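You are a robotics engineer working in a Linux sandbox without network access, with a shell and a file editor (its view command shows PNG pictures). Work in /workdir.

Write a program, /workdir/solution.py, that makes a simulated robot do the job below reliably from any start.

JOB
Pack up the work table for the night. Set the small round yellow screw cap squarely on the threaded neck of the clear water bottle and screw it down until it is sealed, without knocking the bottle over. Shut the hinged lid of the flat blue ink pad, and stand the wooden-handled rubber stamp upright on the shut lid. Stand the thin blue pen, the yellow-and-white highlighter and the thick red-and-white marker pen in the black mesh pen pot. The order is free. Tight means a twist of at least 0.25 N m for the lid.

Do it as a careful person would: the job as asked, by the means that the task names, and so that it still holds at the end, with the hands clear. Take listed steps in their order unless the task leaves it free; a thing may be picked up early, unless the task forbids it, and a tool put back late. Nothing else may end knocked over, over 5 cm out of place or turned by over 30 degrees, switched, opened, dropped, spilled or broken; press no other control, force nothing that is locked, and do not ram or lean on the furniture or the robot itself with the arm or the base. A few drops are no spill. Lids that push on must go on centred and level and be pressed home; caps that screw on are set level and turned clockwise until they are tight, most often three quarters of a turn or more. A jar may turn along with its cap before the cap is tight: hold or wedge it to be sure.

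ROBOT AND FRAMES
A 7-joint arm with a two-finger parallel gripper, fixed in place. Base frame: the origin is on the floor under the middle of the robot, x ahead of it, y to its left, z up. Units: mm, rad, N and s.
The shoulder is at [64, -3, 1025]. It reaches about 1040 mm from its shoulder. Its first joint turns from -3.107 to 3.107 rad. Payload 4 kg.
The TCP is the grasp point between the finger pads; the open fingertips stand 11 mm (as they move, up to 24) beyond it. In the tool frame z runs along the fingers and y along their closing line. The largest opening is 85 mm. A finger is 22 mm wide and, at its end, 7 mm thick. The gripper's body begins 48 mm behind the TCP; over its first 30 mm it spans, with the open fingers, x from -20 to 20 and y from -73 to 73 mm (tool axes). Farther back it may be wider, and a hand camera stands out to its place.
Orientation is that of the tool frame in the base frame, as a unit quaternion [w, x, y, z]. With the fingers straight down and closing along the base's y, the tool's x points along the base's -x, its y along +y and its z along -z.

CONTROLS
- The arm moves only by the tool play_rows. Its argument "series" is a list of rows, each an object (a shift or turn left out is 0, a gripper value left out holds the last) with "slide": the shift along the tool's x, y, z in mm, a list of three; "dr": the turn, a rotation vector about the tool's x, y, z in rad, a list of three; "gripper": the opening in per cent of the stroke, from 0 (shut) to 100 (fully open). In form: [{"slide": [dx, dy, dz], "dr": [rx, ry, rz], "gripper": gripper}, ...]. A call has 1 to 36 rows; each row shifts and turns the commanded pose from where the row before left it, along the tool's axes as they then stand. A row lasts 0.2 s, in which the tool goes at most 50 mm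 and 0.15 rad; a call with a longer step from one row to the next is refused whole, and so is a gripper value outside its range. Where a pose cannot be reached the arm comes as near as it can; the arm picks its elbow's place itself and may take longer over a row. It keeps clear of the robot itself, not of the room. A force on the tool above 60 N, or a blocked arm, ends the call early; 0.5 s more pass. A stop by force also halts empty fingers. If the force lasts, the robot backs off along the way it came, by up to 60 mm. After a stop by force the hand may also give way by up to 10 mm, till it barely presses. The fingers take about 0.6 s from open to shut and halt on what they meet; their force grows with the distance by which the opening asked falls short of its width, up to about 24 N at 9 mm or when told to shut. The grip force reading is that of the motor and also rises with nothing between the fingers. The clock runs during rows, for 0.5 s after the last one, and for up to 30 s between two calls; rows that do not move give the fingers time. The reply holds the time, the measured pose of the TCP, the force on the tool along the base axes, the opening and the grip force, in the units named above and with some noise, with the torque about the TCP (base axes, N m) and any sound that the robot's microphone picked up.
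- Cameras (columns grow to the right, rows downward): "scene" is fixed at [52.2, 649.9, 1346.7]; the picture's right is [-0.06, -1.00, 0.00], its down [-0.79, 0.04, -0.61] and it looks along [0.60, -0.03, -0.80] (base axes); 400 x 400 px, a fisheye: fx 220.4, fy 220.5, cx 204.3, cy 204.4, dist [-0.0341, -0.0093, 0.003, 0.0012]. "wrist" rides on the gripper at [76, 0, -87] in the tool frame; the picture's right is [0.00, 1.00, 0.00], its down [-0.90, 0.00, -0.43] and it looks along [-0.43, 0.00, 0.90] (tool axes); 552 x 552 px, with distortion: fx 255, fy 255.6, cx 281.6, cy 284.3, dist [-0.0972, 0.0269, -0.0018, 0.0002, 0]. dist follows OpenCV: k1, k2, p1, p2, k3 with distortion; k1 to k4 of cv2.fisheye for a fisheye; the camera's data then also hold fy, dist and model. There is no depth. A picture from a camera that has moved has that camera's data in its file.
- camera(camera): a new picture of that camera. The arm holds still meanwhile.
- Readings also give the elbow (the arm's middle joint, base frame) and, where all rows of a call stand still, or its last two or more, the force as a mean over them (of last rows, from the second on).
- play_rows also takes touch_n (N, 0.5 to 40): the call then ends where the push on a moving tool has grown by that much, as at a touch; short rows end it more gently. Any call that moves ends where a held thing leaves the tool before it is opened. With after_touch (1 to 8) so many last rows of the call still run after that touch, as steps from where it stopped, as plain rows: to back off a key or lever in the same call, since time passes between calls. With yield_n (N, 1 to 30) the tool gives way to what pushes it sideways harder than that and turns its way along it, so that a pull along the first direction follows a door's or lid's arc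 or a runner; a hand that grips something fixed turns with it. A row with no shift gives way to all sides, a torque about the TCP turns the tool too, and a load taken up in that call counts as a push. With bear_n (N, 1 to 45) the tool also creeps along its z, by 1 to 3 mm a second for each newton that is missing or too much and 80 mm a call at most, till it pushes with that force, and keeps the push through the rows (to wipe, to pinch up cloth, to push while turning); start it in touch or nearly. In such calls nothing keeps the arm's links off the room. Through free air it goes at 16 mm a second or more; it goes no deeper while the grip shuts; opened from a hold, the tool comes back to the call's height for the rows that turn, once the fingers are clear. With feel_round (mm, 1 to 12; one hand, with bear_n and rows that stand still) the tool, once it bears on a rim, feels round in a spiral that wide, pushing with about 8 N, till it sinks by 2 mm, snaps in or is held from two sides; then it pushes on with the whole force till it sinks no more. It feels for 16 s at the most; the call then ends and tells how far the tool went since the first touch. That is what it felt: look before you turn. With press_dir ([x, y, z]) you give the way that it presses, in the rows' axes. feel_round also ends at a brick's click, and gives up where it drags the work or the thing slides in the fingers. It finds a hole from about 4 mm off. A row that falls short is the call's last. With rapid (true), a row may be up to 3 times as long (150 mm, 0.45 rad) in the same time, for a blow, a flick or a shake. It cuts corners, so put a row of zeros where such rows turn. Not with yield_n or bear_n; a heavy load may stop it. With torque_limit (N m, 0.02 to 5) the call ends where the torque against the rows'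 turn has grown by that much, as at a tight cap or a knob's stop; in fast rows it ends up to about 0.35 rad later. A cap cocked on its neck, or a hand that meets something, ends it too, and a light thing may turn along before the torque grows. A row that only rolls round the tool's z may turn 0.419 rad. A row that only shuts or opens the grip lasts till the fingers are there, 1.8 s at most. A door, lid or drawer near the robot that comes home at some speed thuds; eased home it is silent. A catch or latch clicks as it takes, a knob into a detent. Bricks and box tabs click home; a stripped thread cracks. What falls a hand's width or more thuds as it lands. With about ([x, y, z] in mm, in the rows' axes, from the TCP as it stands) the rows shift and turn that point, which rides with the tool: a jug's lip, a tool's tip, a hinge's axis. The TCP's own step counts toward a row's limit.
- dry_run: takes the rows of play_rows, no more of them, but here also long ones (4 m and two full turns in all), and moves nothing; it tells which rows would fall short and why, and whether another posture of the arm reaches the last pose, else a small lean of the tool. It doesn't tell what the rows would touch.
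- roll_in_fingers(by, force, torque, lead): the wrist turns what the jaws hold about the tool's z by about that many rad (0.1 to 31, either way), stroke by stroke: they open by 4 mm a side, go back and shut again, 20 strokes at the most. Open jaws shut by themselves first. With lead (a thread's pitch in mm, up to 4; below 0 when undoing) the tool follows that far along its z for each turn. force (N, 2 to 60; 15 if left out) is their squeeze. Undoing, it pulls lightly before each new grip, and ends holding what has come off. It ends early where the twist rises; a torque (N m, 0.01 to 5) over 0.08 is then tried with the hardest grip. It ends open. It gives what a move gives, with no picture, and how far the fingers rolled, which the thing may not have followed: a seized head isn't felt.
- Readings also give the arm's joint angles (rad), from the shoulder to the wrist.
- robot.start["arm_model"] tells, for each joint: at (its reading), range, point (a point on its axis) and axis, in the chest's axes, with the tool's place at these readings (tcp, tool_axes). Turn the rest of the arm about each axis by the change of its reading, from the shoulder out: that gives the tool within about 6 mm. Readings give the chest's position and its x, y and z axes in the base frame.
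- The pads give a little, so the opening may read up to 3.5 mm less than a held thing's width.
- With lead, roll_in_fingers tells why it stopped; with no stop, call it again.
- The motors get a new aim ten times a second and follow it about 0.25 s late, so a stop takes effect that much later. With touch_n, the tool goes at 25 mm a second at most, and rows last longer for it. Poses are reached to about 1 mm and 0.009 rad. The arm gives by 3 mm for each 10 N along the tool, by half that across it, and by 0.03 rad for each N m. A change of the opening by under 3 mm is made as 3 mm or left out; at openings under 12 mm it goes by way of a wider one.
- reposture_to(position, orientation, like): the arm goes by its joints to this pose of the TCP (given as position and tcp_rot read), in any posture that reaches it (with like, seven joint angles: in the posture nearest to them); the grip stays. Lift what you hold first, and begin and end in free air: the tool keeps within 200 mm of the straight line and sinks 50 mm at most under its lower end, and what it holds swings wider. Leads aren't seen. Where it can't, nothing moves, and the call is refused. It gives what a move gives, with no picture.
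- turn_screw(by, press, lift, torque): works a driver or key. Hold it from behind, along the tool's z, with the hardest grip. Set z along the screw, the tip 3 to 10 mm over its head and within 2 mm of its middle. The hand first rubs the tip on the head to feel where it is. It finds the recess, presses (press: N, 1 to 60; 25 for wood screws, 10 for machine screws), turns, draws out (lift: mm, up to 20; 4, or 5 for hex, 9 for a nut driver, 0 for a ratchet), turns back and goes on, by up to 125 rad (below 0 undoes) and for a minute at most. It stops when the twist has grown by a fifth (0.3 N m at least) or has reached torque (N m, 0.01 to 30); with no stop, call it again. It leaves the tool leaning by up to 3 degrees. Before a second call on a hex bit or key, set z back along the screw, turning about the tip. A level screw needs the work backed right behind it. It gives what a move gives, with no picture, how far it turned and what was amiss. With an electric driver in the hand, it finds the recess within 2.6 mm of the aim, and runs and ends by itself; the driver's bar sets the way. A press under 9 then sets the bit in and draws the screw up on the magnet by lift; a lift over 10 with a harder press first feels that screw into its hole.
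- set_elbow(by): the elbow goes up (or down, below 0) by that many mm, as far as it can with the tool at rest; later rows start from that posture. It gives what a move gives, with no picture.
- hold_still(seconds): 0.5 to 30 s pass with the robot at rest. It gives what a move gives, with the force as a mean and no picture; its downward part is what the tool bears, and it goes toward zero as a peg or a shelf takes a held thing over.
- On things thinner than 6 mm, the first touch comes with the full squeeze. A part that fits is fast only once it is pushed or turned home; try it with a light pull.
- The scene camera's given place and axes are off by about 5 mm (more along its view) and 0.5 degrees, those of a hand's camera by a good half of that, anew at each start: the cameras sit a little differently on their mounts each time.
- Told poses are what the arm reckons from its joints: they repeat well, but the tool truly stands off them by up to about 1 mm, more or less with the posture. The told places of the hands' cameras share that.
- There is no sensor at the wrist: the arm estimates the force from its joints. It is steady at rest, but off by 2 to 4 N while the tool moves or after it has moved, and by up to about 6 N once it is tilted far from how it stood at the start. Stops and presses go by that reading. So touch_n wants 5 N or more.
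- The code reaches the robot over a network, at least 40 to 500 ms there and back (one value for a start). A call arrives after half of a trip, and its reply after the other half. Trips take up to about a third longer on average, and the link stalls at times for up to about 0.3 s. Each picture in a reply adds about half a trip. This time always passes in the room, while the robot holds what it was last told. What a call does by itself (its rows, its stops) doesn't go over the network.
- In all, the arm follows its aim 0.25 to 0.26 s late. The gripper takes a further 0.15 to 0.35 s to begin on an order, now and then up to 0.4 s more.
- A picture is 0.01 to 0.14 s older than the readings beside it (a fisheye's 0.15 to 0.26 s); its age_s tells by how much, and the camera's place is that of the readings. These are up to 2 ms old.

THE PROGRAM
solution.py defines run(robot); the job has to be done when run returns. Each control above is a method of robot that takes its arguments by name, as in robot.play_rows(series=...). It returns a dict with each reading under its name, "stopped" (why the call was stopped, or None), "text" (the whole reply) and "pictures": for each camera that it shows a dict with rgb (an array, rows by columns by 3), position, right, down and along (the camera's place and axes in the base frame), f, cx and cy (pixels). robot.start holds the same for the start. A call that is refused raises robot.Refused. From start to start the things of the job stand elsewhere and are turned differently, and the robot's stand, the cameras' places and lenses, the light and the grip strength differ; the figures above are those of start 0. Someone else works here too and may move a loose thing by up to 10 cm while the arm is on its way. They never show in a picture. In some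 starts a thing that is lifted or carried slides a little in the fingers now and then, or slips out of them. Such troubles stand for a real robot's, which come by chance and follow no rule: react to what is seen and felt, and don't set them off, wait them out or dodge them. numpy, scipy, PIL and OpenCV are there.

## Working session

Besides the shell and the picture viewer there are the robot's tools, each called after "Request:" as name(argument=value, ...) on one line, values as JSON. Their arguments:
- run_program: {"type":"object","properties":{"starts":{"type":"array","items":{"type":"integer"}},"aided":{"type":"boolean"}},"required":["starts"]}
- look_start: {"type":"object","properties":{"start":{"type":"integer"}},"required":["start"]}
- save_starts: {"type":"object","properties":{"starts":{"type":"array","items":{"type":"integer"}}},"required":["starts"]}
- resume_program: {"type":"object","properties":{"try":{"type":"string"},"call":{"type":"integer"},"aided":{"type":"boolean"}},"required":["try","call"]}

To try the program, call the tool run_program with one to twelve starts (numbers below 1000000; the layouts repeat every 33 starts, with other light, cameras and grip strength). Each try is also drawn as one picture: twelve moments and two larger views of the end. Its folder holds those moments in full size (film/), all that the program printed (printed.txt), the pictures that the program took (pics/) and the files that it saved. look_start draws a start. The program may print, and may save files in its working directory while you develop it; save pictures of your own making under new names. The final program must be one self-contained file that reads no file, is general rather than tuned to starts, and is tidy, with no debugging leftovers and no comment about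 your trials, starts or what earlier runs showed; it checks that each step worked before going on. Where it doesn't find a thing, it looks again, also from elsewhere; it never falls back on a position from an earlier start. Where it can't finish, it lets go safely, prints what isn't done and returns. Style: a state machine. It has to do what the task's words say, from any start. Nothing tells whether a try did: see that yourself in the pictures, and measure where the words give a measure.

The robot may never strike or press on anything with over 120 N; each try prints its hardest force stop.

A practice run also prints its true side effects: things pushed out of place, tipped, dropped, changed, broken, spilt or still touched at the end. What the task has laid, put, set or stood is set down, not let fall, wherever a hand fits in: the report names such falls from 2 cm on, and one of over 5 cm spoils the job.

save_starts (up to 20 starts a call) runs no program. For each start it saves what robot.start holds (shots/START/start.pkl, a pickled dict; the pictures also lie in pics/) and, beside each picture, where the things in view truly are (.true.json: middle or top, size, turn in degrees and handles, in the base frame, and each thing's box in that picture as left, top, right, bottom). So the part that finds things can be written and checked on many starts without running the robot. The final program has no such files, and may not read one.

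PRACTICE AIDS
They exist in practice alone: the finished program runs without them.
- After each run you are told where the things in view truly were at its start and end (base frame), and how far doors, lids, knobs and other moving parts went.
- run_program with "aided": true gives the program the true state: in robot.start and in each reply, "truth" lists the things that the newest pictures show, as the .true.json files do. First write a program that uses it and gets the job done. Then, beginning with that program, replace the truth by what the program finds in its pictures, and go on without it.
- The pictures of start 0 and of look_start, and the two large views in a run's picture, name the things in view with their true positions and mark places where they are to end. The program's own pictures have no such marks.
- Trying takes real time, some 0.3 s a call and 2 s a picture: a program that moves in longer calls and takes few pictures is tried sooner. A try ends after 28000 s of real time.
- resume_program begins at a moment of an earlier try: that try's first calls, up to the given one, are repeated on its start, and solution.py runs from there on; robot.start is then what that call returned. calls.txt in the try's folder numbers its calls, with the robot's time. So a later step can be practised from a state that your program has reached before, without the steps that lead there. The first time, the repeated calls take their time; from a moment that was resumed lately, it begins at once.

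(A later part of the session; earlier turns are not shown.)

View /tmp/m0.png

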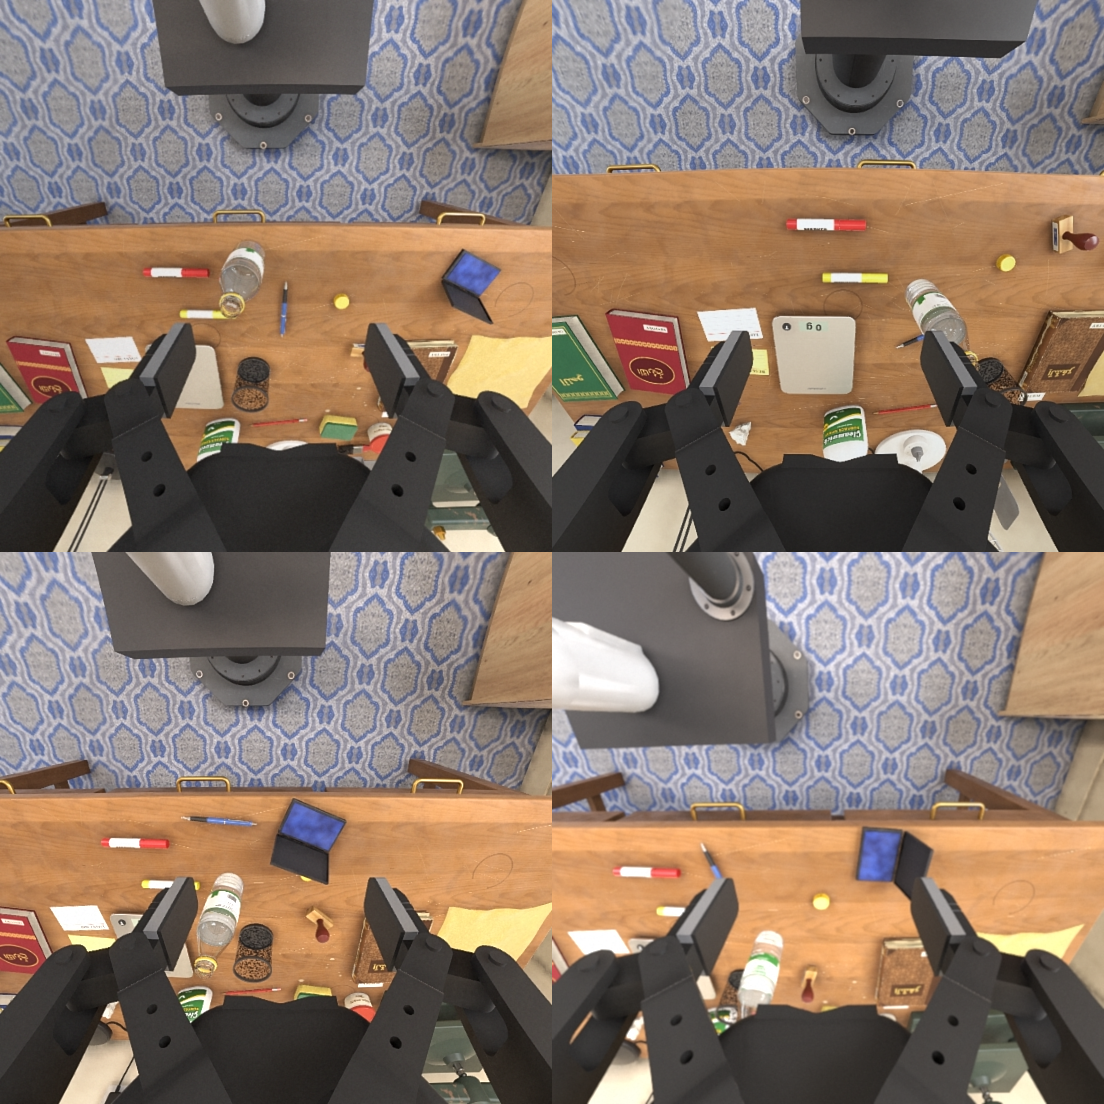

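View /tmp/ms.png

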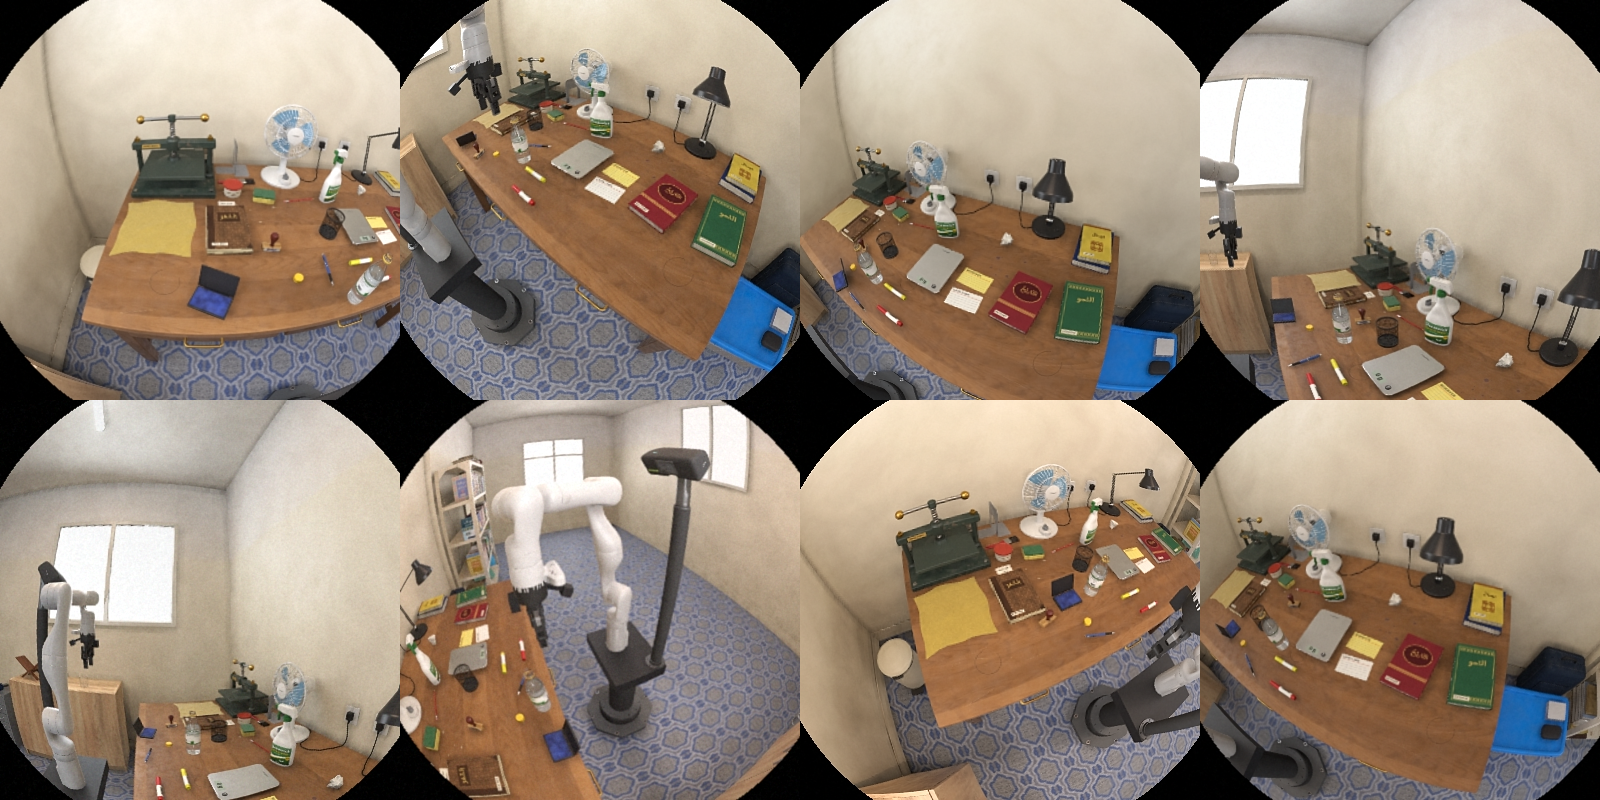

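```bash
mkdir -p /workdir/dev; cd /workdir; cat > dev/base.py <<'E'
import math, pickle, time
import numpy as np, cv2
from scipy.spatial.transform import Rotation as Rot

def orient(heading, tilt=0.0):
    c,s=math.cos(heading),math.sin(heading)
    R=np.array([[c,s,0],[s,-c,0],[0,0,-1.0]])
    return R@Rot.from_rotvec([0,tilt,0]).as_matrix()
def q2R(q): return Rot.from_quat([q[1],q[2],q[3],q[0]]).as_matrix()
def R2q(R):
    q=Rot.from_matrix(R).as_quat(); return [float(q[3]),float(q[0]),float(q[1]),float(q[2])]
def wrap(a): return (a+math.pi)%(2*math.pi)-math.pi
class Arm:
    def __init__(s,robot):
        s.r=robot; s.take(robot.start); s.sync(); s.n=0; s.truth={}
        s.note(robot.start)
    def note(s,r):
        tr=r.get('truth')
        if tr:
            if isinstance(tr,dict): tr=tr.get('things',[])
            for t in tr: s.truth[t['name']]=t
    def take(s,r):
        s.last=r; s.mp=np.array(r['position']); s.mR=q2R(r['tcp_rot']); s.q=np.array(r['joint angles']); return r
    def sync(s):
        s.p=s.mp.copy(); s.R=s.mR.copy()
        y=s.R[:,1]; h=math.atan2(y[0],-y[1]); az=math.atan2(s.p[1],s.p[0]-60)
        want=az-s.q[6]
        s.h=want+wrap(h-want)
        s.t=math.atan2(s.R[2,0],-s.R[2,2])
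    def rows(s,poses,grip=None):
        out=[];p,R=s.p,s.R
        for p2,R2 in poses:
            row={'slide':[float(v) for v in R.T@(p2-p)],'dr':[float(v) for v in Rot.from_matrix(R.T@R2).as_rotvec()]}
            if grip is not None: row['gripper']=grip
            out.append(row);p,R=p2,R2
        return out
    def move(s,p,h=None,t=None,step=45,grip=None,**kw):
        p=np.array(p,float);h=s.h if h is None else h;t=s.t if t is None else t
        n=max(1,math.ceil(np.linalg.norm(p-s.p)/step),math.ceil(math.hypot(h-s.h,t-s.t)/0.13))
        poses=[(s.p+(p-s.p)*k/n,orient(s.h+(h-s.h)*k/n,s.t+(t-s.t)*k/n)) for k in range(1,n+1)]
        for i in range(0,n,36):
            r=s.take(s.r.play_rows(series=s.rows(poses[i:i+36],grip),**kw))
            s.p,s.R=poses[i:i+36][-1]
            if r['stopped']:
                s.sync(); s.log('move STOP'); return r
        s.h,s.t=h,t
        s.log('move')
        return r
    def log(s,w):
        r=s.last
        print(w,'t',r['time_s'],'cmd',s.p.round(1),'err',(s.mp-s.p).round(1),'rot',Rot.from_matrix(s.mR@s.R.T).as_rotvec().round(3),'F',r['ft_force'],'T',r['torque'],'w',r['width'],r['gripper_force'],'q',s.q.round(2),'el',r['elbow'],r['stopped'],list(r.get('pictures',{})))
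    def grip(s,pc,n=1):
        r=s.take(s.r.play_rows(series=[{'gripper':pc}]*n)); s.log('grip'); return r
    def look(s,name='',cam='wrist'):
        r=s.r.camera(camera=cam); s.note(r)
        if 'position' in r: s.take(r)
        s.n+=1
        pickle.dump(r,open(f'v{s.n:02d}_{name}.pkl','wb'))
        return r
E
cat > dev/e1.py <<'E'
def run(robot):
    a=Arm(robot)
    print(robot.start.keys()); print(robot.start['truth'])
    print(a.h,a.t)
    r=a.move([450,200,1180])
    print(r['text'])
    r=a.look('s'); print(r.keys(), r['text'][:600])
    a.move([500,200,1180],h=math.pi/2); a.look('s')
    a.move([500,200,1180],h=0); a.look('s')
    a.grip(0); a.look('shut')
    a.grip(50); a.look('half')
    a.grip(100)
    T=a.truth
    for n,z in (('lid',870),('water bottle',1040),('ink pad',930),('rubber stamp',900),('pen pot',950),('pen',860),('marker pen',860),('highlighter',860)):
        c=np.array(T[n]['centre'])
        h=0 if n!='ink pad' else 0.9
        a.move([c[0],c[1],1060],h=h); a.move([c[0],c[1],z]); a.look(n.replace(' ','_')); a.move([c[0],c[1],1060])
    print(robot.dry_run(series=[{'slide':[600,0,0]}]))
E
cat dev/base.py dev/e1.py > solution.py
```

```text
(no output)
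```

Request:
run_program(starts=[0], aided=true)

```text
start 0: the program ran to its end; ended at 58 s after 45 calls; force stops 0; side effects: none; picture: runs/003_start0/film.png
truly, at the start (base frame, mm): water bottle middle [493.0, 371.0, 886.0], turned -116.0 degrees; ink pad lid middle [422.0, 533.0, 822.0], turned to 110.0 degrees (shut 0.0, open 180.0); rubber stamp middle [625.0, 166.0, 817.0], turned 84.0 degrees; ink pad middle [466.0, 503.0, 786.0], turned 56.0 degrees; pen middle [316.0, -127.0, 785.0], turned -84.0 degrees; pen pot middle [725.0, 264.0, 829.0], turned -51.0 degrees; highlighter middle [490.0, -47.0, 788.0], turned 0.0 degrees; marker pen middle [391.0, -101.0, 789.0], turned 0.0 degrees; lid middle [460.0, 250.0, 786.0], turned -90.0 degrees
truly, at the end (base frame, mm): water bottle middle [490.0, 370.0, 886.0], turned -121.0 degrees; ink pad lid middle [422.0, 533.0, 822.0], turned to 110.0 degrees (shut 0.0, open 180.0); rubber stamp middle [625.0, 166.0, 817.0], turned 84.0 degrees; ink pad middle [466.0, 503.0, 786.0], turned 56.0 degrees; pen middle [316.0, -127.0, 785.0], turned -84.0 degrees; pen pot middle [725.0, 264.0, 829.0], turned -51.0 degrees; highlighter middle [490.0, -47.0, 788.0], turned 0.0 degrees; marker pen middle [391.0, -101.0, 789.0], turned 0.0 degrees; lid middle [460.0, 250.0, 786.0], turned -90.0 degrees; poetry book cover middle [680.0, 466.0, 811.0], turned to -0.0 degrees (shut 0.0, open 180.0); book middle [680.0, 462.0, 795.0], turned -90.0 degrees; left table drawer middle [498.0, 545.0, 657.0], slid to 0.0 (shut 0.0, open 330.0)
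truly, parts that move: ink pad lid turns from 0 (shut) to 180 (open) degrees: 110 at the start, 110 to 110 on the way, 110 at the end; middle table drawer slides from 0 (shut) to 330 (open) mm: 0 at the start, 0 to 0 on the way, 0 at the end; kitchen scale tare button slides from 0 (shut) to 2 (open) mm: -0 at the start, -0 to -0 on the way, -0 at the end; spray bottle trigger turns from 0 (shut) to 20 (open) degrees: -0 at the start, -0 to -0 on the way, -0 at the end; poetry book cover turns from 0 (shut) to 180 (open) degrees: -0 at the start, -0 to -0 on the way, -0 at the end; left table drawer slides from 0 (shut) to 330 (open) mm: 0 at the start, 0 to 0 on the way, 0 at the end
T [-0.02, 0.0, 0.06] w 85.1 0.0 q [ 0.31  0.68 -1.01  1.14  0.56  1.59  1.41] el [309.0, 72.0, 1356.0] None []
{'stopped': None, 'text': 'would fall short: row 1 (row 1: joint 4, 6 at its end (1 is at the shoulder); short by 60.0 mm and 0.0 rad; no clear posture reaches the last pose from here; it does with the tool turned by [0.262, 0.454, 0.0] rad about the base axes)', 'would fall short': 'row 1 (row 1: joint 4, 6 at its end (1 is at the shoulder); short by 60.0 mm and 0.0 rad; no clear posture reaches the last pose from here; it does with the tool turned by [0.262, 0.454, 0.0] rad about the base axes)', 'truth': [{'name': 'water bottle', 'centre': [490.0, 370.0, 886.0], 'size': [64.0, 64.0, 213.0], 'yaw': -121.0, 'tilt': 0, 'foot_top_z': [780.0, 993.0]}, {'name': 'ink pad lid', 'centre': [422.0, 533.0, 822.0], 'handles': [[413.0, 540.0, 855.0]], 'moves': 'turns', 'axis': [-0.57, -0.82, 0.0], 'pivot': [436.0, 524.0, 789.0], 'now': 110.0, 'shut_open': [0.0, 180.0]}, {'name': 'rubber stamp', 'centre': [625.0, 166.0, 817.0], 'size': [66.0, 30.0, 75.0], 'yaw': 84.0, 'tilt': 0, 'foot_top_z':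 [780.0, 855.0]}, {'name': 'ink pad', 'centre': [466.0, 503.0, 786.0], 'size': [110.0, 72.0, 12.0], 'yaw': 56.0, 'tilt': 0, 'foot_top_z': [780.0, 792.0]}, {'name': 'pen', 'centre': [316.0, -127.0, 785.0], 'size': [142.0, 12.0, 10.0], 'yaw': -84.0, 'tilt': 0, 'foot_top_z': [780.0, 790.0]}, {'name': 'pen pot', 'centre': [725.0, 264.0, 829.0], 'size': [80.0, 80.0, 98.0], 'yaw': -51.0, 'tilt': 0, 'foot_top_z': [780.0, 878.0]}, {'name': 'highlighter', 'centre': [490.0, -47.0, 788.0], 'size': [17.0, 17.0, 107.0], 'yaw': 0.0, 'tilt': 90, 'foot_top_z': [777.0, 800.0]}, {'name': 'marker pen', 'centre': [391.0, -101.0, 789.0], 'size': [18.0, 18.0, 119.0], 'yaw': 0.0, 'tilt': 90, 'foot_top_z': [777.0, 801.0]}, {'name': 'lid', 'centre': [460.0, 250.0, 786.0], 'size': [32.0, 32.0, 13.0], 'yaw': -90.0, 'tilt': 0, 'foot_top_z': [780.0, 793.0]}, {'name': 'poetry book cover', 'centre': [680.0, 466.0, 811.0], 'handles': [[680.0, 533.0, 811.0]], 'moves': 'turns', 'axis': [1.0, 0.0, 0.0], 'pivot': [680.0, 398.0, 812.0], 'now': -0.0, 'shut_open': [0.0, 180.0]}, {'name': 'book', 'centre': [680.0, 462.0, 795.0], 'size': [146.0, 220.0, 30.0], 'yaw': -90.0, 'tilt': 0, 'foot_top_z': [780.0, 810.0]}, {'name': 'left table drawer', 'centre': [498.0, 545.0, 657.0], 'handles': [[290.0, 545.0, 680.0]], 'moves': 'slides', 'axis': [-1.0, 0.0, 0.0], 'now': 0.0, 'shut_open': [0.0, 330.0]}], 'pictures': {}}
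```

```bash
cd /workdir; ls -R runs/003_start0 | head -80 | tr '\n' ' '; cut -c1-260 runs/003_start0/printed.txt | head -70; head -5 runs/003_start0/calls.txt | cut -c1-300
```

```text
runs/003_start0: calls.txt film film.png pics printed.txt solution.py v01_s.pkl v02_s.pkl v03_s.pkl v04_shut.pkl v05_half.pkl v06_lid.pkl v07_water_bottle.pkl v08_ink_pad.pkl v09_rubber_stamp.pkl v10_pen_pot.pkl v11_pen.pkl v12_marker_pen.pkl v13_highlighter.pkl  runs/003_start0/film: 00_0s.png 01_6s.png 02_12s.png 03_17s.png 04_23s.png 05_29s.png 06_35s.png 07_42s.png 08_47s.png 09_53s.png 10_58s.png 11_58s.png  runs/003_start0/pics: 000_scene.json 000_scene.png 000_wrist.json 000_wrist.png 002_wrist.json 002_wrist.png 006_wrist.json 006_wrist.png 008_wrist.json 008_wrist.png 011_wrist.json 011_wrist.png 013_wrist.json 013_wrist.png 018_wrist.json 018_wrist.png 023_wrist.json 023_wrist.png 027_wrist.json 027_wrist.png 032_wrist.json 032_wrist.png 037_wrist.json 037_wrist.png 042_wrist.json 042_wrist.png 047_wrist.json 047_wrist.png 052_wrist.json 052_wrist.png dict_keys(['stopped', 'text', 'time_s', 'position', 'tcp_rot', 'ft_force', 'torque', 'width', 'gripper_force', 'joint angles', 'elbow', 'chest position', 'chest axes', 'truth', 'pictures', 'arm_model'])
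[{'name': 'water bottle', 'centre': [493.0, 371.0, 886.0], 'size': [64.0, 64.0, 213.0], 'yaw': -116.0, 'tilt': 0, 'foot_top_z': [780.0, 993.0]}, {'name': 'ink pad lid', 'centre': [422.0, 533.0, 822.0], 'handles': [[413.0, 540.0, 855.0]], 'moves': 'turns', 'axi
-3.141592653589793 0.0
move t 2.3 cmd [ 450.  200. 1180.] err [-0.9  0.3  0.6] rot [ 0.  0. -0.] F [0.3, -0.5, 0.2] T [0.0, 0.16, -0.11] w 85.1 0.0 q [ 0.57  0.31  0.15  1.05 -0.05  1.78  2.71] el [173.1, 65.1, 1424.9] None []
time_s: 2.3
position: [449.1, 200.3, 1180.6]
tcp_rot: [0.0, 0.0, 1.0, 0.0]
ft_force: [0.3, -0.5, 0.2]
torque: [0.0, 0.16, -0.11]
width: 85.1
gripper_force: 0.0
joint angles: [0.567, 0.312, 0.152, 1.052, -0.047, 1.78, 2.709]
elbow: [173.1, 65.1, 1424.9]
joints allow a turn about the tool's z of: [6.283, -0.349]
chest position: [0.1, -0.1, 1024.9]
chest axes: [[1.0, 0.0, 0.0], [0.0, 1.0, 0.0], [0.0, 0.0, 1.0]]
dict_keys(['stopped', 'text', 'taken', 'truth', 'pictures']) taken
move t 7.1 cmd [ 500.  200. 1180.] err [-41.4  -0.7  -2.3] rot [-2.000e-03 -6.000e-03  2.597e+00] F [1.1, 1.1, 0.4] T [-0.16, 0.23, 0.1] w 85.1 0.1 q [-0.13  0.75 -1.7   1.    0.88  2.06  3.06] el [340.0, -50.0, 1336.0] None []
move t 10.5 cmd [ 500.  200. 1180.] err [-41.1  -0.2  -2.5] rot [-0.005 -0.005  2.603] F [0.7, 0.7, 0.1] T [-0.07, 0.18, 0.14] w 85.1 0.1 q [-0.1   0.53 -1.18  1.01  0.52  1.87  1.74] el [266.0, -31.1, 1390.0] None []
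grip t 12.3 cmd [ 500.  200. 1180.] err [-41.   -0.3  -2.5] rot [-0.005 -0.003  2.603] F [0.8, 0.7, 0.0] T [-0.1, 0.17, 0.14] w 0.0 19.2 q [-0.1   0.53 -1.18  1.01  0.52  1.87  1.74] el [266.0, -31.1, 1390.0] None []
grip t 13.9 cmd [ 500.  200. 1180.] err [-41.   -0.3  -2.5] rot [-0.005 -0.003  2.603] F [0.8, 0.7, 0.1] T [-0.09, 0.17, 0.13] w 42.9 0.1 q [-0.1   0.53 -1.18  1.01  0.52  1.87  1.74] el [266.0, -31.1, 1390.0] None []
grip t 16.0 cmd [ 500.  200. 1180.] err [-41.   -0.3  -2.5] rot [-0.005 -0.003  2.603] F [0.7, 0.7, 0.1] T [-0.1, 0.17, 0.13] w 85.1 0.0 q [-0.1   0.53 -1.18  1.01  0.52  1.87  1.74] el [266.0, -31.1, 1390.0] None []
move t 17.4 cmd [ 460.  250. 1060.] err [   7.6 -112.6   -2.7] rot [-0.005 -0.005  2.603] F [1.0, 1.1, 2.2] T [-0.02, 0.18, 0.07] w 85.1 0.0 q [-0.41  0.55 -1.23  1.45  0.52  1.5   1.79] el [254.0, -95.0, 1386.1] None []
move t 19.2 cmd [460. 250. 870.] err [   8.9 -111.5   -2.8] rot [-0.003 -0.005  2.603] F [1.2, -0.1, 0.5] T [-0.06, 0.14, 0.08] w 85.1 0.0 q [-0.32  0.76 -1.03  1.8   0.76  1.03  1.58] el [329.0, -97.1, 1333.3] None []
move t 21.1 cmd [ 460.  250. 1060.] err [   7.5 -112.7   -2.4] rot [-0.005 -0.005  2.603] F [0.9, 0.7, 0.3] T [-0.16, 0.08, -0.06] w 85.1 0.2 q [-0.41  0.55 -1.23  1.45  0.52  1.49  1.8 ] el [252.9, -94.0, 1387.1] None []
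move t 22.4 cmd [ 493.  371. 1060.] err [-115.8 -320.2   -4.3] rot [-0.008 -0.008  2.603] F [-0.5, 1.0, 0.9] T [0.01, 0.11, 0.06] w 85.1 0.0 q [-1.04  0.28 -1.47  1.77  0.29  1.35  2.11] el [107.0, -101.0, 1431.0] None []
move t 23.2 cmd [ 493.  371. 1040.] err [-115.9 -320.1   -3.7] rot [-0.003 -0.005  2.603] F [0.1, 0.0, 0.9] T [-0.06, 0.06, 0.09] w 85.1 0.1 q [-0.99  0.3  -1.44  1.81  0.31  1.3   2.08] el [115.8, -106.0, 1427.9] None []
move t 24.2 cmd [ 493.  371. 1060.] err [-115.4 -320.3   -3.2] rot [-0.005 -0.005  2.603] F [0.5, -0.2, -0.6] T [0.17, 0.19, 0.05] w 85.1 0.0 q [-1.03  0.28 -1.47  1.76  0.29  1.35  2.11] el [107.9, -101.9, 1430.1] None []
move t 26.2 cmd [ 466.  503. 1060.] err [-133.1 -580.    -4.5] rot [-0.012 -0.012  2.605] F [2.0, 1.5, -0.3] T [-0.27, 0.25, -0.13] w 85.1 0.2 q [-1.43  0.73 -2.01  1.86  0.65  1.62  2.84] el [85.0, -276.4, 1341.9] None []
move t 27.4 cmd [466. 503. 930.] err [-132.7 -578.1   -4.6] rot [-0.01  -0.005  2.601] F [1.3, 0.0, 1.3] T [0.09, 0.24, 0.16] w 85.1 0.0 q [-1.29  0.9  -1.8   2.16  0.89  1.37  2.62] el [137.1, -316.0, 1291.8] None []
move t 28.8 cmd [ 466.  503. 1060.] err [-133.8 -579.6   -4.5] rot [-0.011 -0.014  2.601] F [0.9, 1.1, -1.2] T [-0.13, 0.14, -0.1] w 85.1 0.1 q [-1.39  0.77 -2.04  1.86  0.68  1.66  2.79] el [96.8, -288.1, 1329.9] None []
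move t 31.4 cmd [ 625.  166. 1060.] err [-255.7  128.3   -2.3] rot [-0.011 -0.005  2.601] F [0.6, 1.1, 0.7] T [-0.29, 0.13, 0.08] w 85.1 0.1 q [ 0.07  0.48 -1.1   1.46  0.43  1.45  1.43] el [248.8, 4.1, 1401.1] None []
move t 33.0 cmd [625. 166. 900.] err [-254.7  129.4   -2.5] rot [-0.005 -0.011  2.601] F [0.3, -0.1, 0.9] T [0.07, -0.01, 0.01] w 85.1 0.1 q [ 0.14  0.65 -0.97  1.78  0.62  1.03  1.26] el [310.0, 26.2, 1362.0] None []
move t 34.8 cmd [ 625.  166. 1060.] err [-255.4  128.2   -1.8] rot [-0.008 -0.013  2.601] F [-0.2, 0.6, -0.3] T [-0.18, 0.05, -0.05] w 85.1 0.1 q [ 0.06  0.48 -1.09  1.47  0.43  1.44  1.44] el [247.9, 3.1, 1401.0] None []
move t 36.3 cmd [ 725.  264. 1060.] err [-491.4   -2.2   -3.4] rot [-0.008 -0.013  2.599] F [-0.2, 0.5, -0.1] T [0.14, -0.07, -0.02] w 85.1 0.0 q [-0.21  0.15 -1.32  1.78  0.15  1.31  1.45] el [111.9, -21.1, 1442.1] None []
move t 37.5 cmd [725. 264. 950.] err [-491.    -2.    -3.4] rot [-0.005 -0.005  2.601] F [0.4, 1.0, 1.0] T [-0.11, 0.17, 0.13] w 85.1 0.1 q [ 0.06  0.33 -1.15  2.04  0.36  0.99  1.21] el [191.0, -1.0, 1425.1] None []
move t 39.0 cmd [ 725.  264. 1060.] err [-491.8   -2.1   -3.7] rot [-0.008 -0.016  2.601] F [-0.1, 0.9, 0.2] T [-0.02, 0.0, -0.08] w 85.1 0.0 q [-0.2   0.14 -1.31  1.78  0.14  1.31  1.46] el [108.0, -20.0, 1442.0] None []
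move t 41.9 cmd [ 316. -127. 1060.] err [295.  474.5  -0.9] rot [-0.005 -0.011  2.601] F [-0.4, 0.7, -0.2] T [-0.03, -0.09, 0.0] w 85.1 0.1 q [ 0.54  1.07 -0.8   0.08  0.77  2.    2.  ] el [378.9, 181.1, 1229.8] None []
move t 44.1 cmd [ 316. -127.  860.] err [296.2 474.8  -0.7] rot [-0.005 -0.011  2.601] F [0.5, -0.4, 0.2] T [0.0, 0.01, 0.09] w 85.1 0.1 q [ 0.28  1.11 -0.86  0.86  0.76  1.4   1.69] el [422.8, 98.1, 1215.1] None []
move t 47.1 cmd [ 316. -127. 1060.] err [296.4 474.3  -1.7] rot [-0.005 -0.011  2.601] F [-0.6, 0.1, 0.0] T [-0.22, -0.05, 0.0] w 85.1 0.2 q [ 0.54  1.08 -0.78  0.07  0.75  2.01  2.01] el [378.9, 184.1, 1228.1] None []
move t 49.4 cmd [ 391. -101. 1060.] err [142.9 464.1  -0.9] rot [-0.005 -0.011  2.601] F [1.2, 1.2, 1.1] T [-0.16, 0.24, 0.03] w 85.1 0.1 q [ 0.38  0.86 -0.93  0.72  0.67  1.76  1.66] el [356.1, 108.9, 1303.0] None []
move t 51.0 cmd [ 391. -101.  860.] err [147.5 468.9  26. ] rot [ 0.019 -0.043  2.6  ] F [4.3, 1.5, 30.3] T [-0.18, 1.38, 0.04] w 85.1 0.6 q [ 0.27  0.99 -0.91  1.11  0.72  1.32  1.53] el [399.0, 83.9, 1260.2] None []
move t 52.8 cmd [ 391. -101. 1060.] err [143.3 464.8  -0.9] rot [-0.005 -0.013  2.601] F [0.0, 0.3, -0.3] T [-0.01, -0.06, -0.09] w 85.1 0.1 q [ 0.38  0.86 -0.92  0.72  0.66  1.76  1.66] el [356.1, 108.8, 1303.9] None []
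move t 54.0 cmd [ 490.  -47. 1060.] err [-69.1 414.2  -1.6] rot [-0.013 -0.011  2.599] F [0.8, 0.7, -0.3] T [-0.04, 0.18, -0.09] w 85.1 0.0 q [ 0.31  0.67 -1.01  1.14  0.57  1.58  1.4 ] el [308.0, 70.9, 1357.0] None []
move t 55.7 cmd [490. -47. 860.] err [-67.5 415.9  -2.3] rot [-0.008 -0.011  2.599] F [0.2, 0.0, 1.1] T [-0.03, -0.06, 0.0] w 85.1 0.1 q [ 0.3   0.87 -0.9   1.51  0.73  1.11  1.24] el [365.0, 87.9, 1301.0] None []
move t 58.2 cmd [ 490.  -47. 1060.] err [-68.4 415.   -2.8] rot [-0.005 -0.011  2.601] F [-0.1, 1.2, 0.4] T [-0.02, 0.0, 0.06] w 85.1 0.0 q [ 0.31  0.68 -1.01  1.14  0.56  1.59  1.41] el [309.0, 72.0, 1356.0] None []
{'stopped': None, 'text': 'would fall short: row 1 (row 1: joint 4, 6 at its end (1 is at the shoulder); short by 60.0 mm and 0.0 rad; no clear posture reaches the last pose from here; it does with the tool turned by [0.262, 0.454, 0.0] rad about the base axes
1 2.3 s play_rows
2 2.4 s camera
3 6.3 s play_rows
4 7.1 s play_rows
5 7.2 s camera
```

View /workdir/runs/003_start0/film.png

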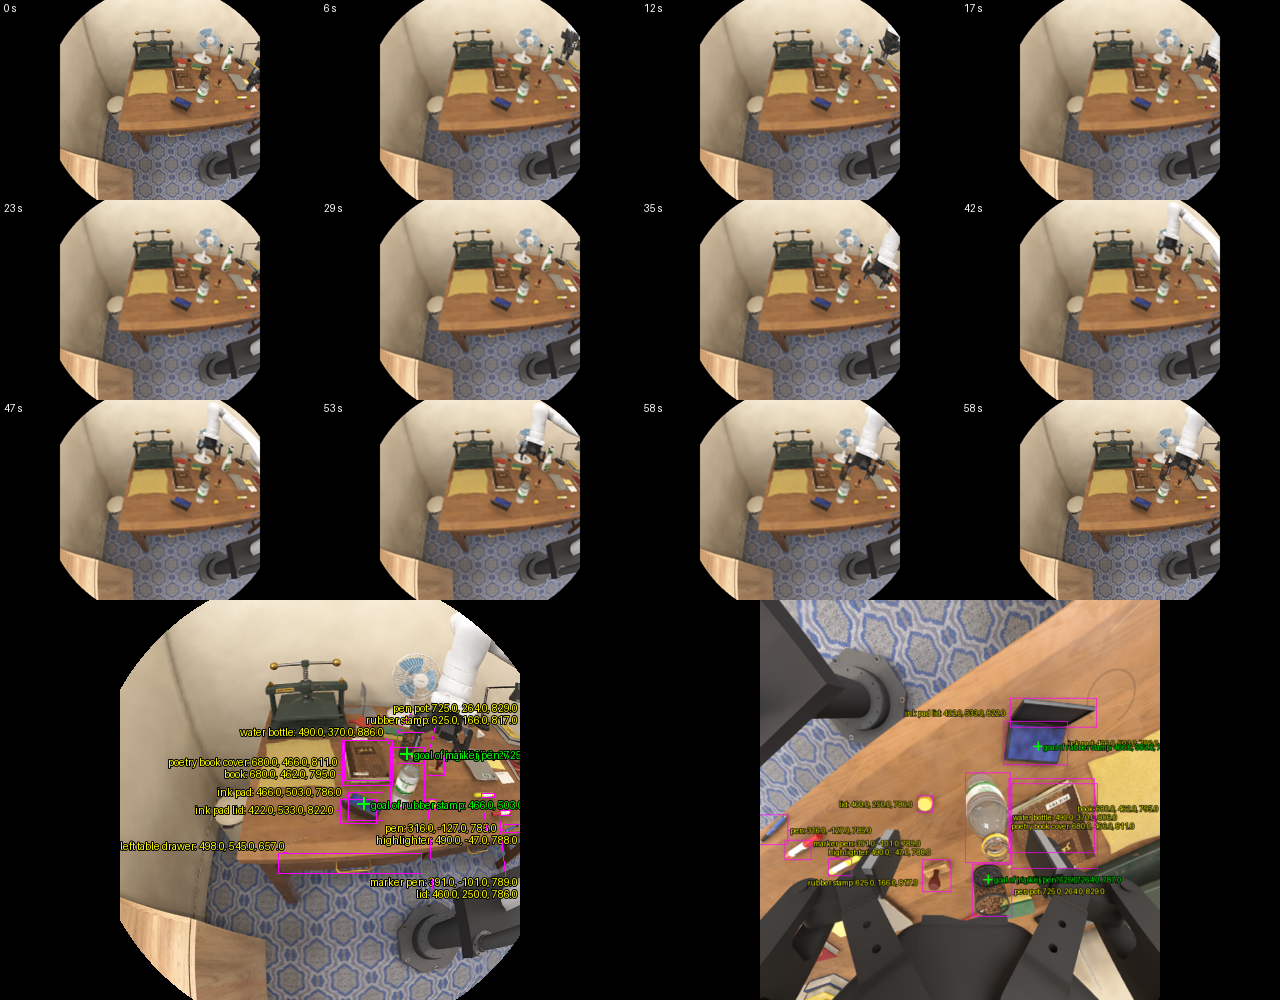

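```bash
cd /workdir; python3 - <<'E'
s=open('dev/base.py').read()
s=s.replace("want=az-s.q[6]","want=az+s.q[6]")
s=s.replace("""        s.h,s.t=h,t
""","""        s.h,s.t=h,t
        if not kw and (np.linalg.norm(s.mp-s.p)>6 or Rot.from_matrix(s.mR@s.R.T).magnitude()>0.05):
            s.log('SHORT'); print(r['text']); s.sync(); raise SystemError('short')
""")
s=s.replace(""",'el',r['elbow'],r['stopped'],list(r.get('pictures',{})))""",""",r['stopped'] or '')""")
s=s.replace("pickle.dump(r,open","r['arm']={k:v for k,v in s.last.items() if k not in('pictures','truth')}; pickle.dump(r,open")
open('dev/base.py','w').write(s)
E
cat > dev/e1.py <<'E'
def run(robot):
    a=Arm(robot)
    r=a.move([450,200,1180])
    r=a.look('s')
    a.move([500,200,1180],h=math.pi/2); a.look('s')
    a.move([500,200,1180],h=0); a.look('s')
    a.grip(0); a.look('shut')
    a.grip(50); a.look('half')
    a.grip(100)
    T=a.truth
    for n,z in (('lid',850),('water bottle',1040),('ink pad',930),('rubber stamp',900),('pen pot',950),('pen',860),('marker pen',860),('highlighter',860)):
        c=np.array(T[n]['centre'])
        h=0 if n!='ink pad' else 0.9
        if n in('lid','rubber stamp'): h=-1.57
        a.move([c[0],c[1],1060],h=h); a.move([c[0],c[1],z]); a.look(n.replace(' ','_')); a.move([c[0],c[1],1060])
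E
cat dev/base.py dev/e1.py > solution.py
```

```text
(no output)
```

Request:
run_program(starts=[0], aided=true)

```text
start 0: the program crashed; ended at 42 s after 28 calls; force stops 0; side effects: none; picture: runs/004_start0/film.png
truly, at the start (base frame, mm): water bottle middle [493.0, 371.0, 886.0], turned -116.0 degrees; ink pad lid middle [422.0, 533.0, 822.0], turned to 110.0 degrees (shut 0.0, open 180.0); rubber stamp middle [625.0, 166.0, 817.0], turned 84.0 degrees; ink pad middle [466.0, 503.0, 786.0], turned 56.0 degrees; pen middle [316.0, -127.0, 785.0], turned -84.0 degrees; pen pot middle [725.0, 264.0, 829.0], turned -51.0 degrees; highlighter middle [490.0, -47.0, 788.0], turned 0.0 degrees; marker pen middle [391.0, -101.0, 789.0], turned 0.0 degrees; lid middle [460.0, 250.0, 786.0], turned -90.0 degrees
truly, at the end (base frame, mm): water bottle middle [493.0, 371.0, 886.0], turned -116.0 degrees; ink pad lid middle [422.0, 533.0, 822.0], turned to 110.0 degrees (shut 0.0, open 180.0); rubber stamp middle [625.0, 166.0, 817.0], turned 84.0 degrees; ink pad middle [466.0, 503.0, 786.0], turned 56.0 degrees; pen middle [316.0, -127.0, 785.0], turned -84.0 degrees; pen pot middle [725.0, 264.0, 829.0], turned -51.0 degrees; highlighter middle [490.0, -47.0, 788.0], turned 0.0 degrees; marker pen middle [391.0, -101.0, 789.0], turned 0.0 degrees; sponge middle [875.0, 285.0, 796.0]; lid middle [460.0, 250.0, 786.0], turned -90.0 degrees; pencil middle [865.0, 110.0, 784.0], turned -81.0 degrees; poetry book cover middle [680.0, 466.0, 811.0], turned to -0.0 degrees (shut 0.0, open 180.0); desk fan vanes middle [1023.0, 150.0, 1045.0], turned to -0.0 degrees (shut 0.0, open 180.0); book middle [680.0, 462.0, 795.0], turned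 -90.0 degrees; spray bottle middle [880.0, -50.0, 915.0], turned -70.0 degrees; highlighter cap middle [491.0, 0.0, 788.0], turned 0.0 degrees
truly, parts that move: ink pad lid turns from 0 (shut) to 180 (open) degrees: 110 at the start, 110 to 110 on the way, 110 at the end; poetry book cover turns from 0 (shut) to 180 (open) degrees: -0 at the start, -0 to -0 on the way, -0 at the end; middle table drawer slides from 0 (shut) to 330 (open) mm: 0 at the start, 0 to 0 on the way, 0 at the end; left table drawer slides from 0 (shut) to 330 (open) mm: 0 at the start, 0 to 0 on the way, 0 at the end; spray bottle trigger turns from 0 (shut) to 20 (open) degrees: -0 at the start, -0 to -0 on the way, -0 at the end; desk fan vanes turns from 0 (shut) to 180 (open) degrees: -0 at the start, -0 to -0 on the way, -0 at the end
1 -0.44  1.66 -0.46] 
move t 28.8 cmd [ 466.  503. 1060.] err [-1.  -0.3 -0.3] rot [-0.003 -0.004  0.004] F [1.6, 0.9, 0.0] T [-0.05, 0.21, -0.07] w 85.1 0.1 q [ 0.94  0.99  0.52  0.21 -0.46  1.96  0.07] 
move t 30.4 cmd [466. 503. 930.] err [-0.9 -1.2 -0.6] rot [-0.002 -0.001  0.   ] F [2.0, -1.1, 0.3] T [0.23, 0.24, 0.1] w 85.1 0.1 q [ 1.08  0.94  0.55  0.8  -0.44  1.48  0.21] 
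move t 32.0 cmd [ 466.  503. 1060.] err [-0.9 -0.7  0.2] rot [-0.001 -0.003  0.002] F [-0.7, 1.2, 0.7] T [-0.09, -0.04, -0.04] w 85.1 0.2 q [ 0.95  0.99  0.51  0.23 -0.45  1.95  0.08] 
move t 36.5 cmd [ 625.  166. 1060.] err [-0.3 -1.2 -0.3] rot [ 0.001 -0.001  0.002] F [0.4, 0.9, -0.2] T [-0.03, 0.19, 0.01] w 85.1 0.0 q [ 0.61  0.8   0.96  0.8  -0.64  1.76 -1.54] 
move t 37.9 cmd [625. 166. 900.] err [-0.5 -0.7 -0.2] rot [ 0.001 -0.001  0.005] F [0.5, 0.8, 0.1] T [-0.21, 0.14, -0.04] w 85.1 0.0 q [ 0.71  0.92  0.96  1.19 -0.73  1.37 -1.39] 
move t 39.7 cmd [ 625.  166. 1060.] err [-0.2 -1.3  0.8] rot [ 0.    -0.003  0.005] F [1.7, 0.6, 1.2] T [-0.08, 0.39, 0.0] w 85.1 0.1 q [ 0.61  0.8   0.96  0.8  -0.64  1.76 -1.53] 
SHORT t 41.8 cmd [ 725.  264. 1060.] err [-50.5 -50.2  -1.4] rot [-0.002 -0.004 -0.777] F [0.5, 0.7, -0.2] T [-0.06, 0.1, 0.13] w 85.1 0.0 q [ 0.35  1.06  0.78  0.03 -0.76  2.05 -1.1 ] 
time_s: 41.8
position: [674.5, 213.8, 1058.6]
tcp_rot: [0.001, 0.926, -0.379, 0.002]
ft_force: [0.5, 0.7, -0.2]
torque: [-0.06, 0.1, 0.13]
width: 85.1
gripper_force: 0.0
joint angles: [0.351, 1.063, 0.777, 0.033, -0.761, 2.053, -1.1]
elbow: [410.0, 119.9, 1225.8]
out of reach, approached as far as the arm can: row 7 (row 7: joint 4, 6 at its end (1 is at the shoulder); short by 6.0 mm and 0.052 rad)
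joints allow a turn about the tool's z of: [1.92, -4.014]
chest position: [0.1, -0.1, 1024.9]
chest axes: [[1.0, 0.0, 0.0], [0.0, 1.0, 0.0], [0.0, 0.0, 1.0]]
Traceback (most recent call last):
  File "solution.py", line 76, in run
    a.move([c[0],c[1],1060],h=h); a.move([c[0],c[1],z]); a.look(n.replace(' ','_')); a.move([c[0],c[1],1060])
    ~~~~~~^^^^^^^^^^^^^^^^^^^^^^
  File "solution.py", line 48, in move
    s.log('SHORT'); print(r['text']); s.sync(); raise SystemError('short')
                                                ^^^^^^^^^^^^^^^^^^^^^^^^^^
SystemError: short
```

```bash
cd /workdir; cat > dev/mont.py <<'E'
import sys,pickle,numpy as np,cv2
def load(f):
    if f.endswith('.pkl'):
        r=pickle.load(open(f,'rb')); return list(r['pictures'].values())[0]['rgb'][:,:,::-1].copy()
    return cv2.imread(f)
def mont(ims,cols,out):
    h=max(i.shape[0] for i in ims);w=max(i.shape[1] for i in ims)
    rows=(len(ims)+cols-1)//cols
    M=np.zeros((rows*h,cols*w,3),np.uint8)
    for k,i in enumerate(ims): M[(k//cols)*h:(k//cols)*h+i.shape[0],(k%cols)*w:(k%cols)*w+i.shape[1]]=i
    cv2.imwrite(out,M)
if __name__=='__main__':
    mont([load(f) for f in sys.argv[3:]],int(sys.argv[2]),sys.argv[1])
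E
python3 dev/mont.py /tmp/m.png 3 runs/004_start0/v0[346789]*.pkl; head -22 runs/004_start0/printed.txt | cut -c1-200
```

```text
move t 2.3 cmd [ 450.  200. 1180.] err [-0.9 -0.2  0.6] rot [0. 0. 0.] F [0.5, -0.3, 0.7] T [-0.14, 0.18, -0.09] w 85.1 0.0 q [ 0.56  0.31  0.15  1.05 -0.05  1.78  2.71] 
move t 6.5 cmd [ 500.  200. 1180.] err [-0.2 -0.7 -0.1] rot [-0.003  0.006  0.003] F [0.9, 0.6, 0.1] T [-0.15, 0.34, -0.05] w 85.1 0.1 q [ 0.66  0.46  0.48  0.86 -0.22  1.87  1.3 ] 
move t 9.9 cmd [ 500.  200. 1180.] err [ 0.1 -0.4 -0.4] rot [ 0.004 -0.002 -0.002] F [0.7, -0.3, 0.2] T [0.06, 0.03, -0.07] w 85.1 0.0 q [ 0.8   0.49  0.79  0.88 -0.36  1.88 -0.18] 
grip t 11.7 cmd [ 500.  200. 1180.] err [ 0.  -0.3 -0.2] rot [ 0.004 -0.002  0.   ] F [0.9, -0.4, 0.2] T [0.09, 0.04, -0.04] w 0.0 19.4 q [ 0.8   0.49  0.79  0.88 -0.36  1.88 -0.18] 
grip t 13.3 cmd [ 500.  200. 1180.] err [ 0.  -0.3 -0.2] rot [ 0.002 -0.002  0.   ] F [0.9, -0.3, 0.3] T [0.09, 0.05, -0.05] w 42.9 0.1 q [ 0.8   0.49  0.79  0.88 -0.36  1.88 -0.18] 
grip t 14.9 cmd [ 500.  200. 1180.] err [ 0.  -0.3 -0.2] rot [ 0.002 -0.002  0.   ] F [1.0, -0.4, 0.3] T [0.1, 0.05, -0.04] w 85.1 0.0 q [ 0.8   0.49  0.79  0.88 -0.36  1.88 -0.18] 
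move t 18.1 cmd [ 460.  250. 1060.] err [ 0.2 -0.9 -0.6] rot [ 0.001  0.001 -0.001] F [1.2, 0.8, 0.7] T [-0.05, 0.28, 0.17] w 85.1 0.0 q [ 1.22  0.56  1.18  1.35 -0.52  1.56 -1.66] 
move t 19.9 cmd [460. 250. 850.] err [-0.3 -0.9 -0.1] rot [-0.     0.003  0.002] F [0.4, 0.0, 0.8] T [-0.04, 0.04, 0.03] w 85.1 0.1 q [ 1.16  0.8   1.02  1.73 -0.77  1.07 -1.45] 
move t 21.7 cmd [ 460.  250. 1060.] err [-0.4 -0.7  0.8] rot [ 0.001 -0.001  0.002] F [0.7, 0.3, -0.5] T [0.02, 0.26, -0.08] w 85.1 0.1 q [ 1.22  0.56  1.18  1.35 -0.51  1.55 -1.67] 
move t 24.9 cmd [ 493.  371. 1060.] err [ 0.  -0.6 -0.5] rot [-0.002  0.002  0.   ] F [-0.8, 0.9, -0.5] T [-0.19, -0.16, 0.1] w 85.1 0.1 q [ 1.    0.7   0.72  0.9  -0.44  1.66 -0.45] 
move t 25.7 cmd [ 493.  371. 1040.] err [-0.4 -0.6  0.3] rot [0. 0. 0.] F [1.4, 0.3, 1.0] T [0.01, 0.43, 0.09] w 85.1 0.0 q [ 1.02  0.7   0.72  0.97 -0.44  1.6  -0.44] 
move t 26.7 cmd [ 493.  371. 1060.] err [-0.3 -0.5 -0.5] rot [ 0.     0.    -0.002] F [1.4, 1.2, -0.6] T [-0.1, 0.15, 0.11] w 85.1 0.1 q [ 1.    0.7   0.72  0.91 -0.44  1.66 -0.46] 
move t 28.8 cmd [ 466.  503. 1060.] err [-1.  -0.3 -0.3] rot [-0.003 -0.004  0.004] F [1.6, 0.9, 0.0] T [-0.05, 0.21, -0.07] w 85.1 0.1 q [ 0.94  0.99  0.52  0.21 -0.46  1.96  0.07] 
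move t 30.4 cmd [466. 503. 930.] err [-0.9 -1.2 -0.6] rot [-0.002 -0.001  0.   ] F [2.0, -1.1, 0.3] T [0.23, 0.24, 0.1] w 85.1 0.1 q [ 1.08  0.94  0.55  0.8  -0.44  1.48  0.21] 
move t 32.0 cmd [ 466.  503. 1060.] err [-0.9 -0.7  0.2] rot [-0.001 -0.003  0.002] F [-0.7, 1.2, 0.7] T [-0.09, -0.04, -0.04] w 85.1 0.2 q [ 0.95  0.99  0.51  0.23 -0.45  1.95  0.08] 
move t 36.5 cmd [ 625.  166. 1060.] err [-0.3 -1.2 -0.3] rot [ 0.001 -0.001  0.002] F [0.4, 0.9, -0.2] T [-0.03, 0.19, 0.01] w 85.1 0.0 q [ 0.61  0.8   0.96  0.8  -0.64  1.76 -1.54] 
move t 37.9 cmd [625. 166. 900.] err [-0.5 -0.7 -0.2] rot [ 0.001 -0.001  0.005] F [0.5, 0.8, 0.1] T [-0.21, 0.14, -0.04] w 85.1 0.0 q [ 0.71  0.92  0.96  1.19 -0.73  1.37 -1.39] 
move t 39.7 cmd [ 625.  166. 1060.] err [-0.2 -1.3  0.8] rot [ 0.    -0.003  0.005] F [1.7, 0.6, 1.2] T [-0.08, 0.39, 0.0] w 85.1 0.1 q [ 0.61  0.8   0.96  0.8  -0.64  1.76 -1.53] 
SHORT t 41.8 cmd [ 725.  264. 1060.] err [-50.5 -50.2  -1.4] rot [-0.002 -0.004 -0.777] F [0.5, 0.7, -0.2] T [-0.06, 0.1, 0.13] w 85.1 0.0 q [ 0.35  1.06  0.78  0.03 -0.76  2.05 -1.1 ] 
time_s: 41.8
position: [674.5, 213.8, 1058.6]
tcp_rot: [0.001, 0.926, -0.379, 0.002]
```

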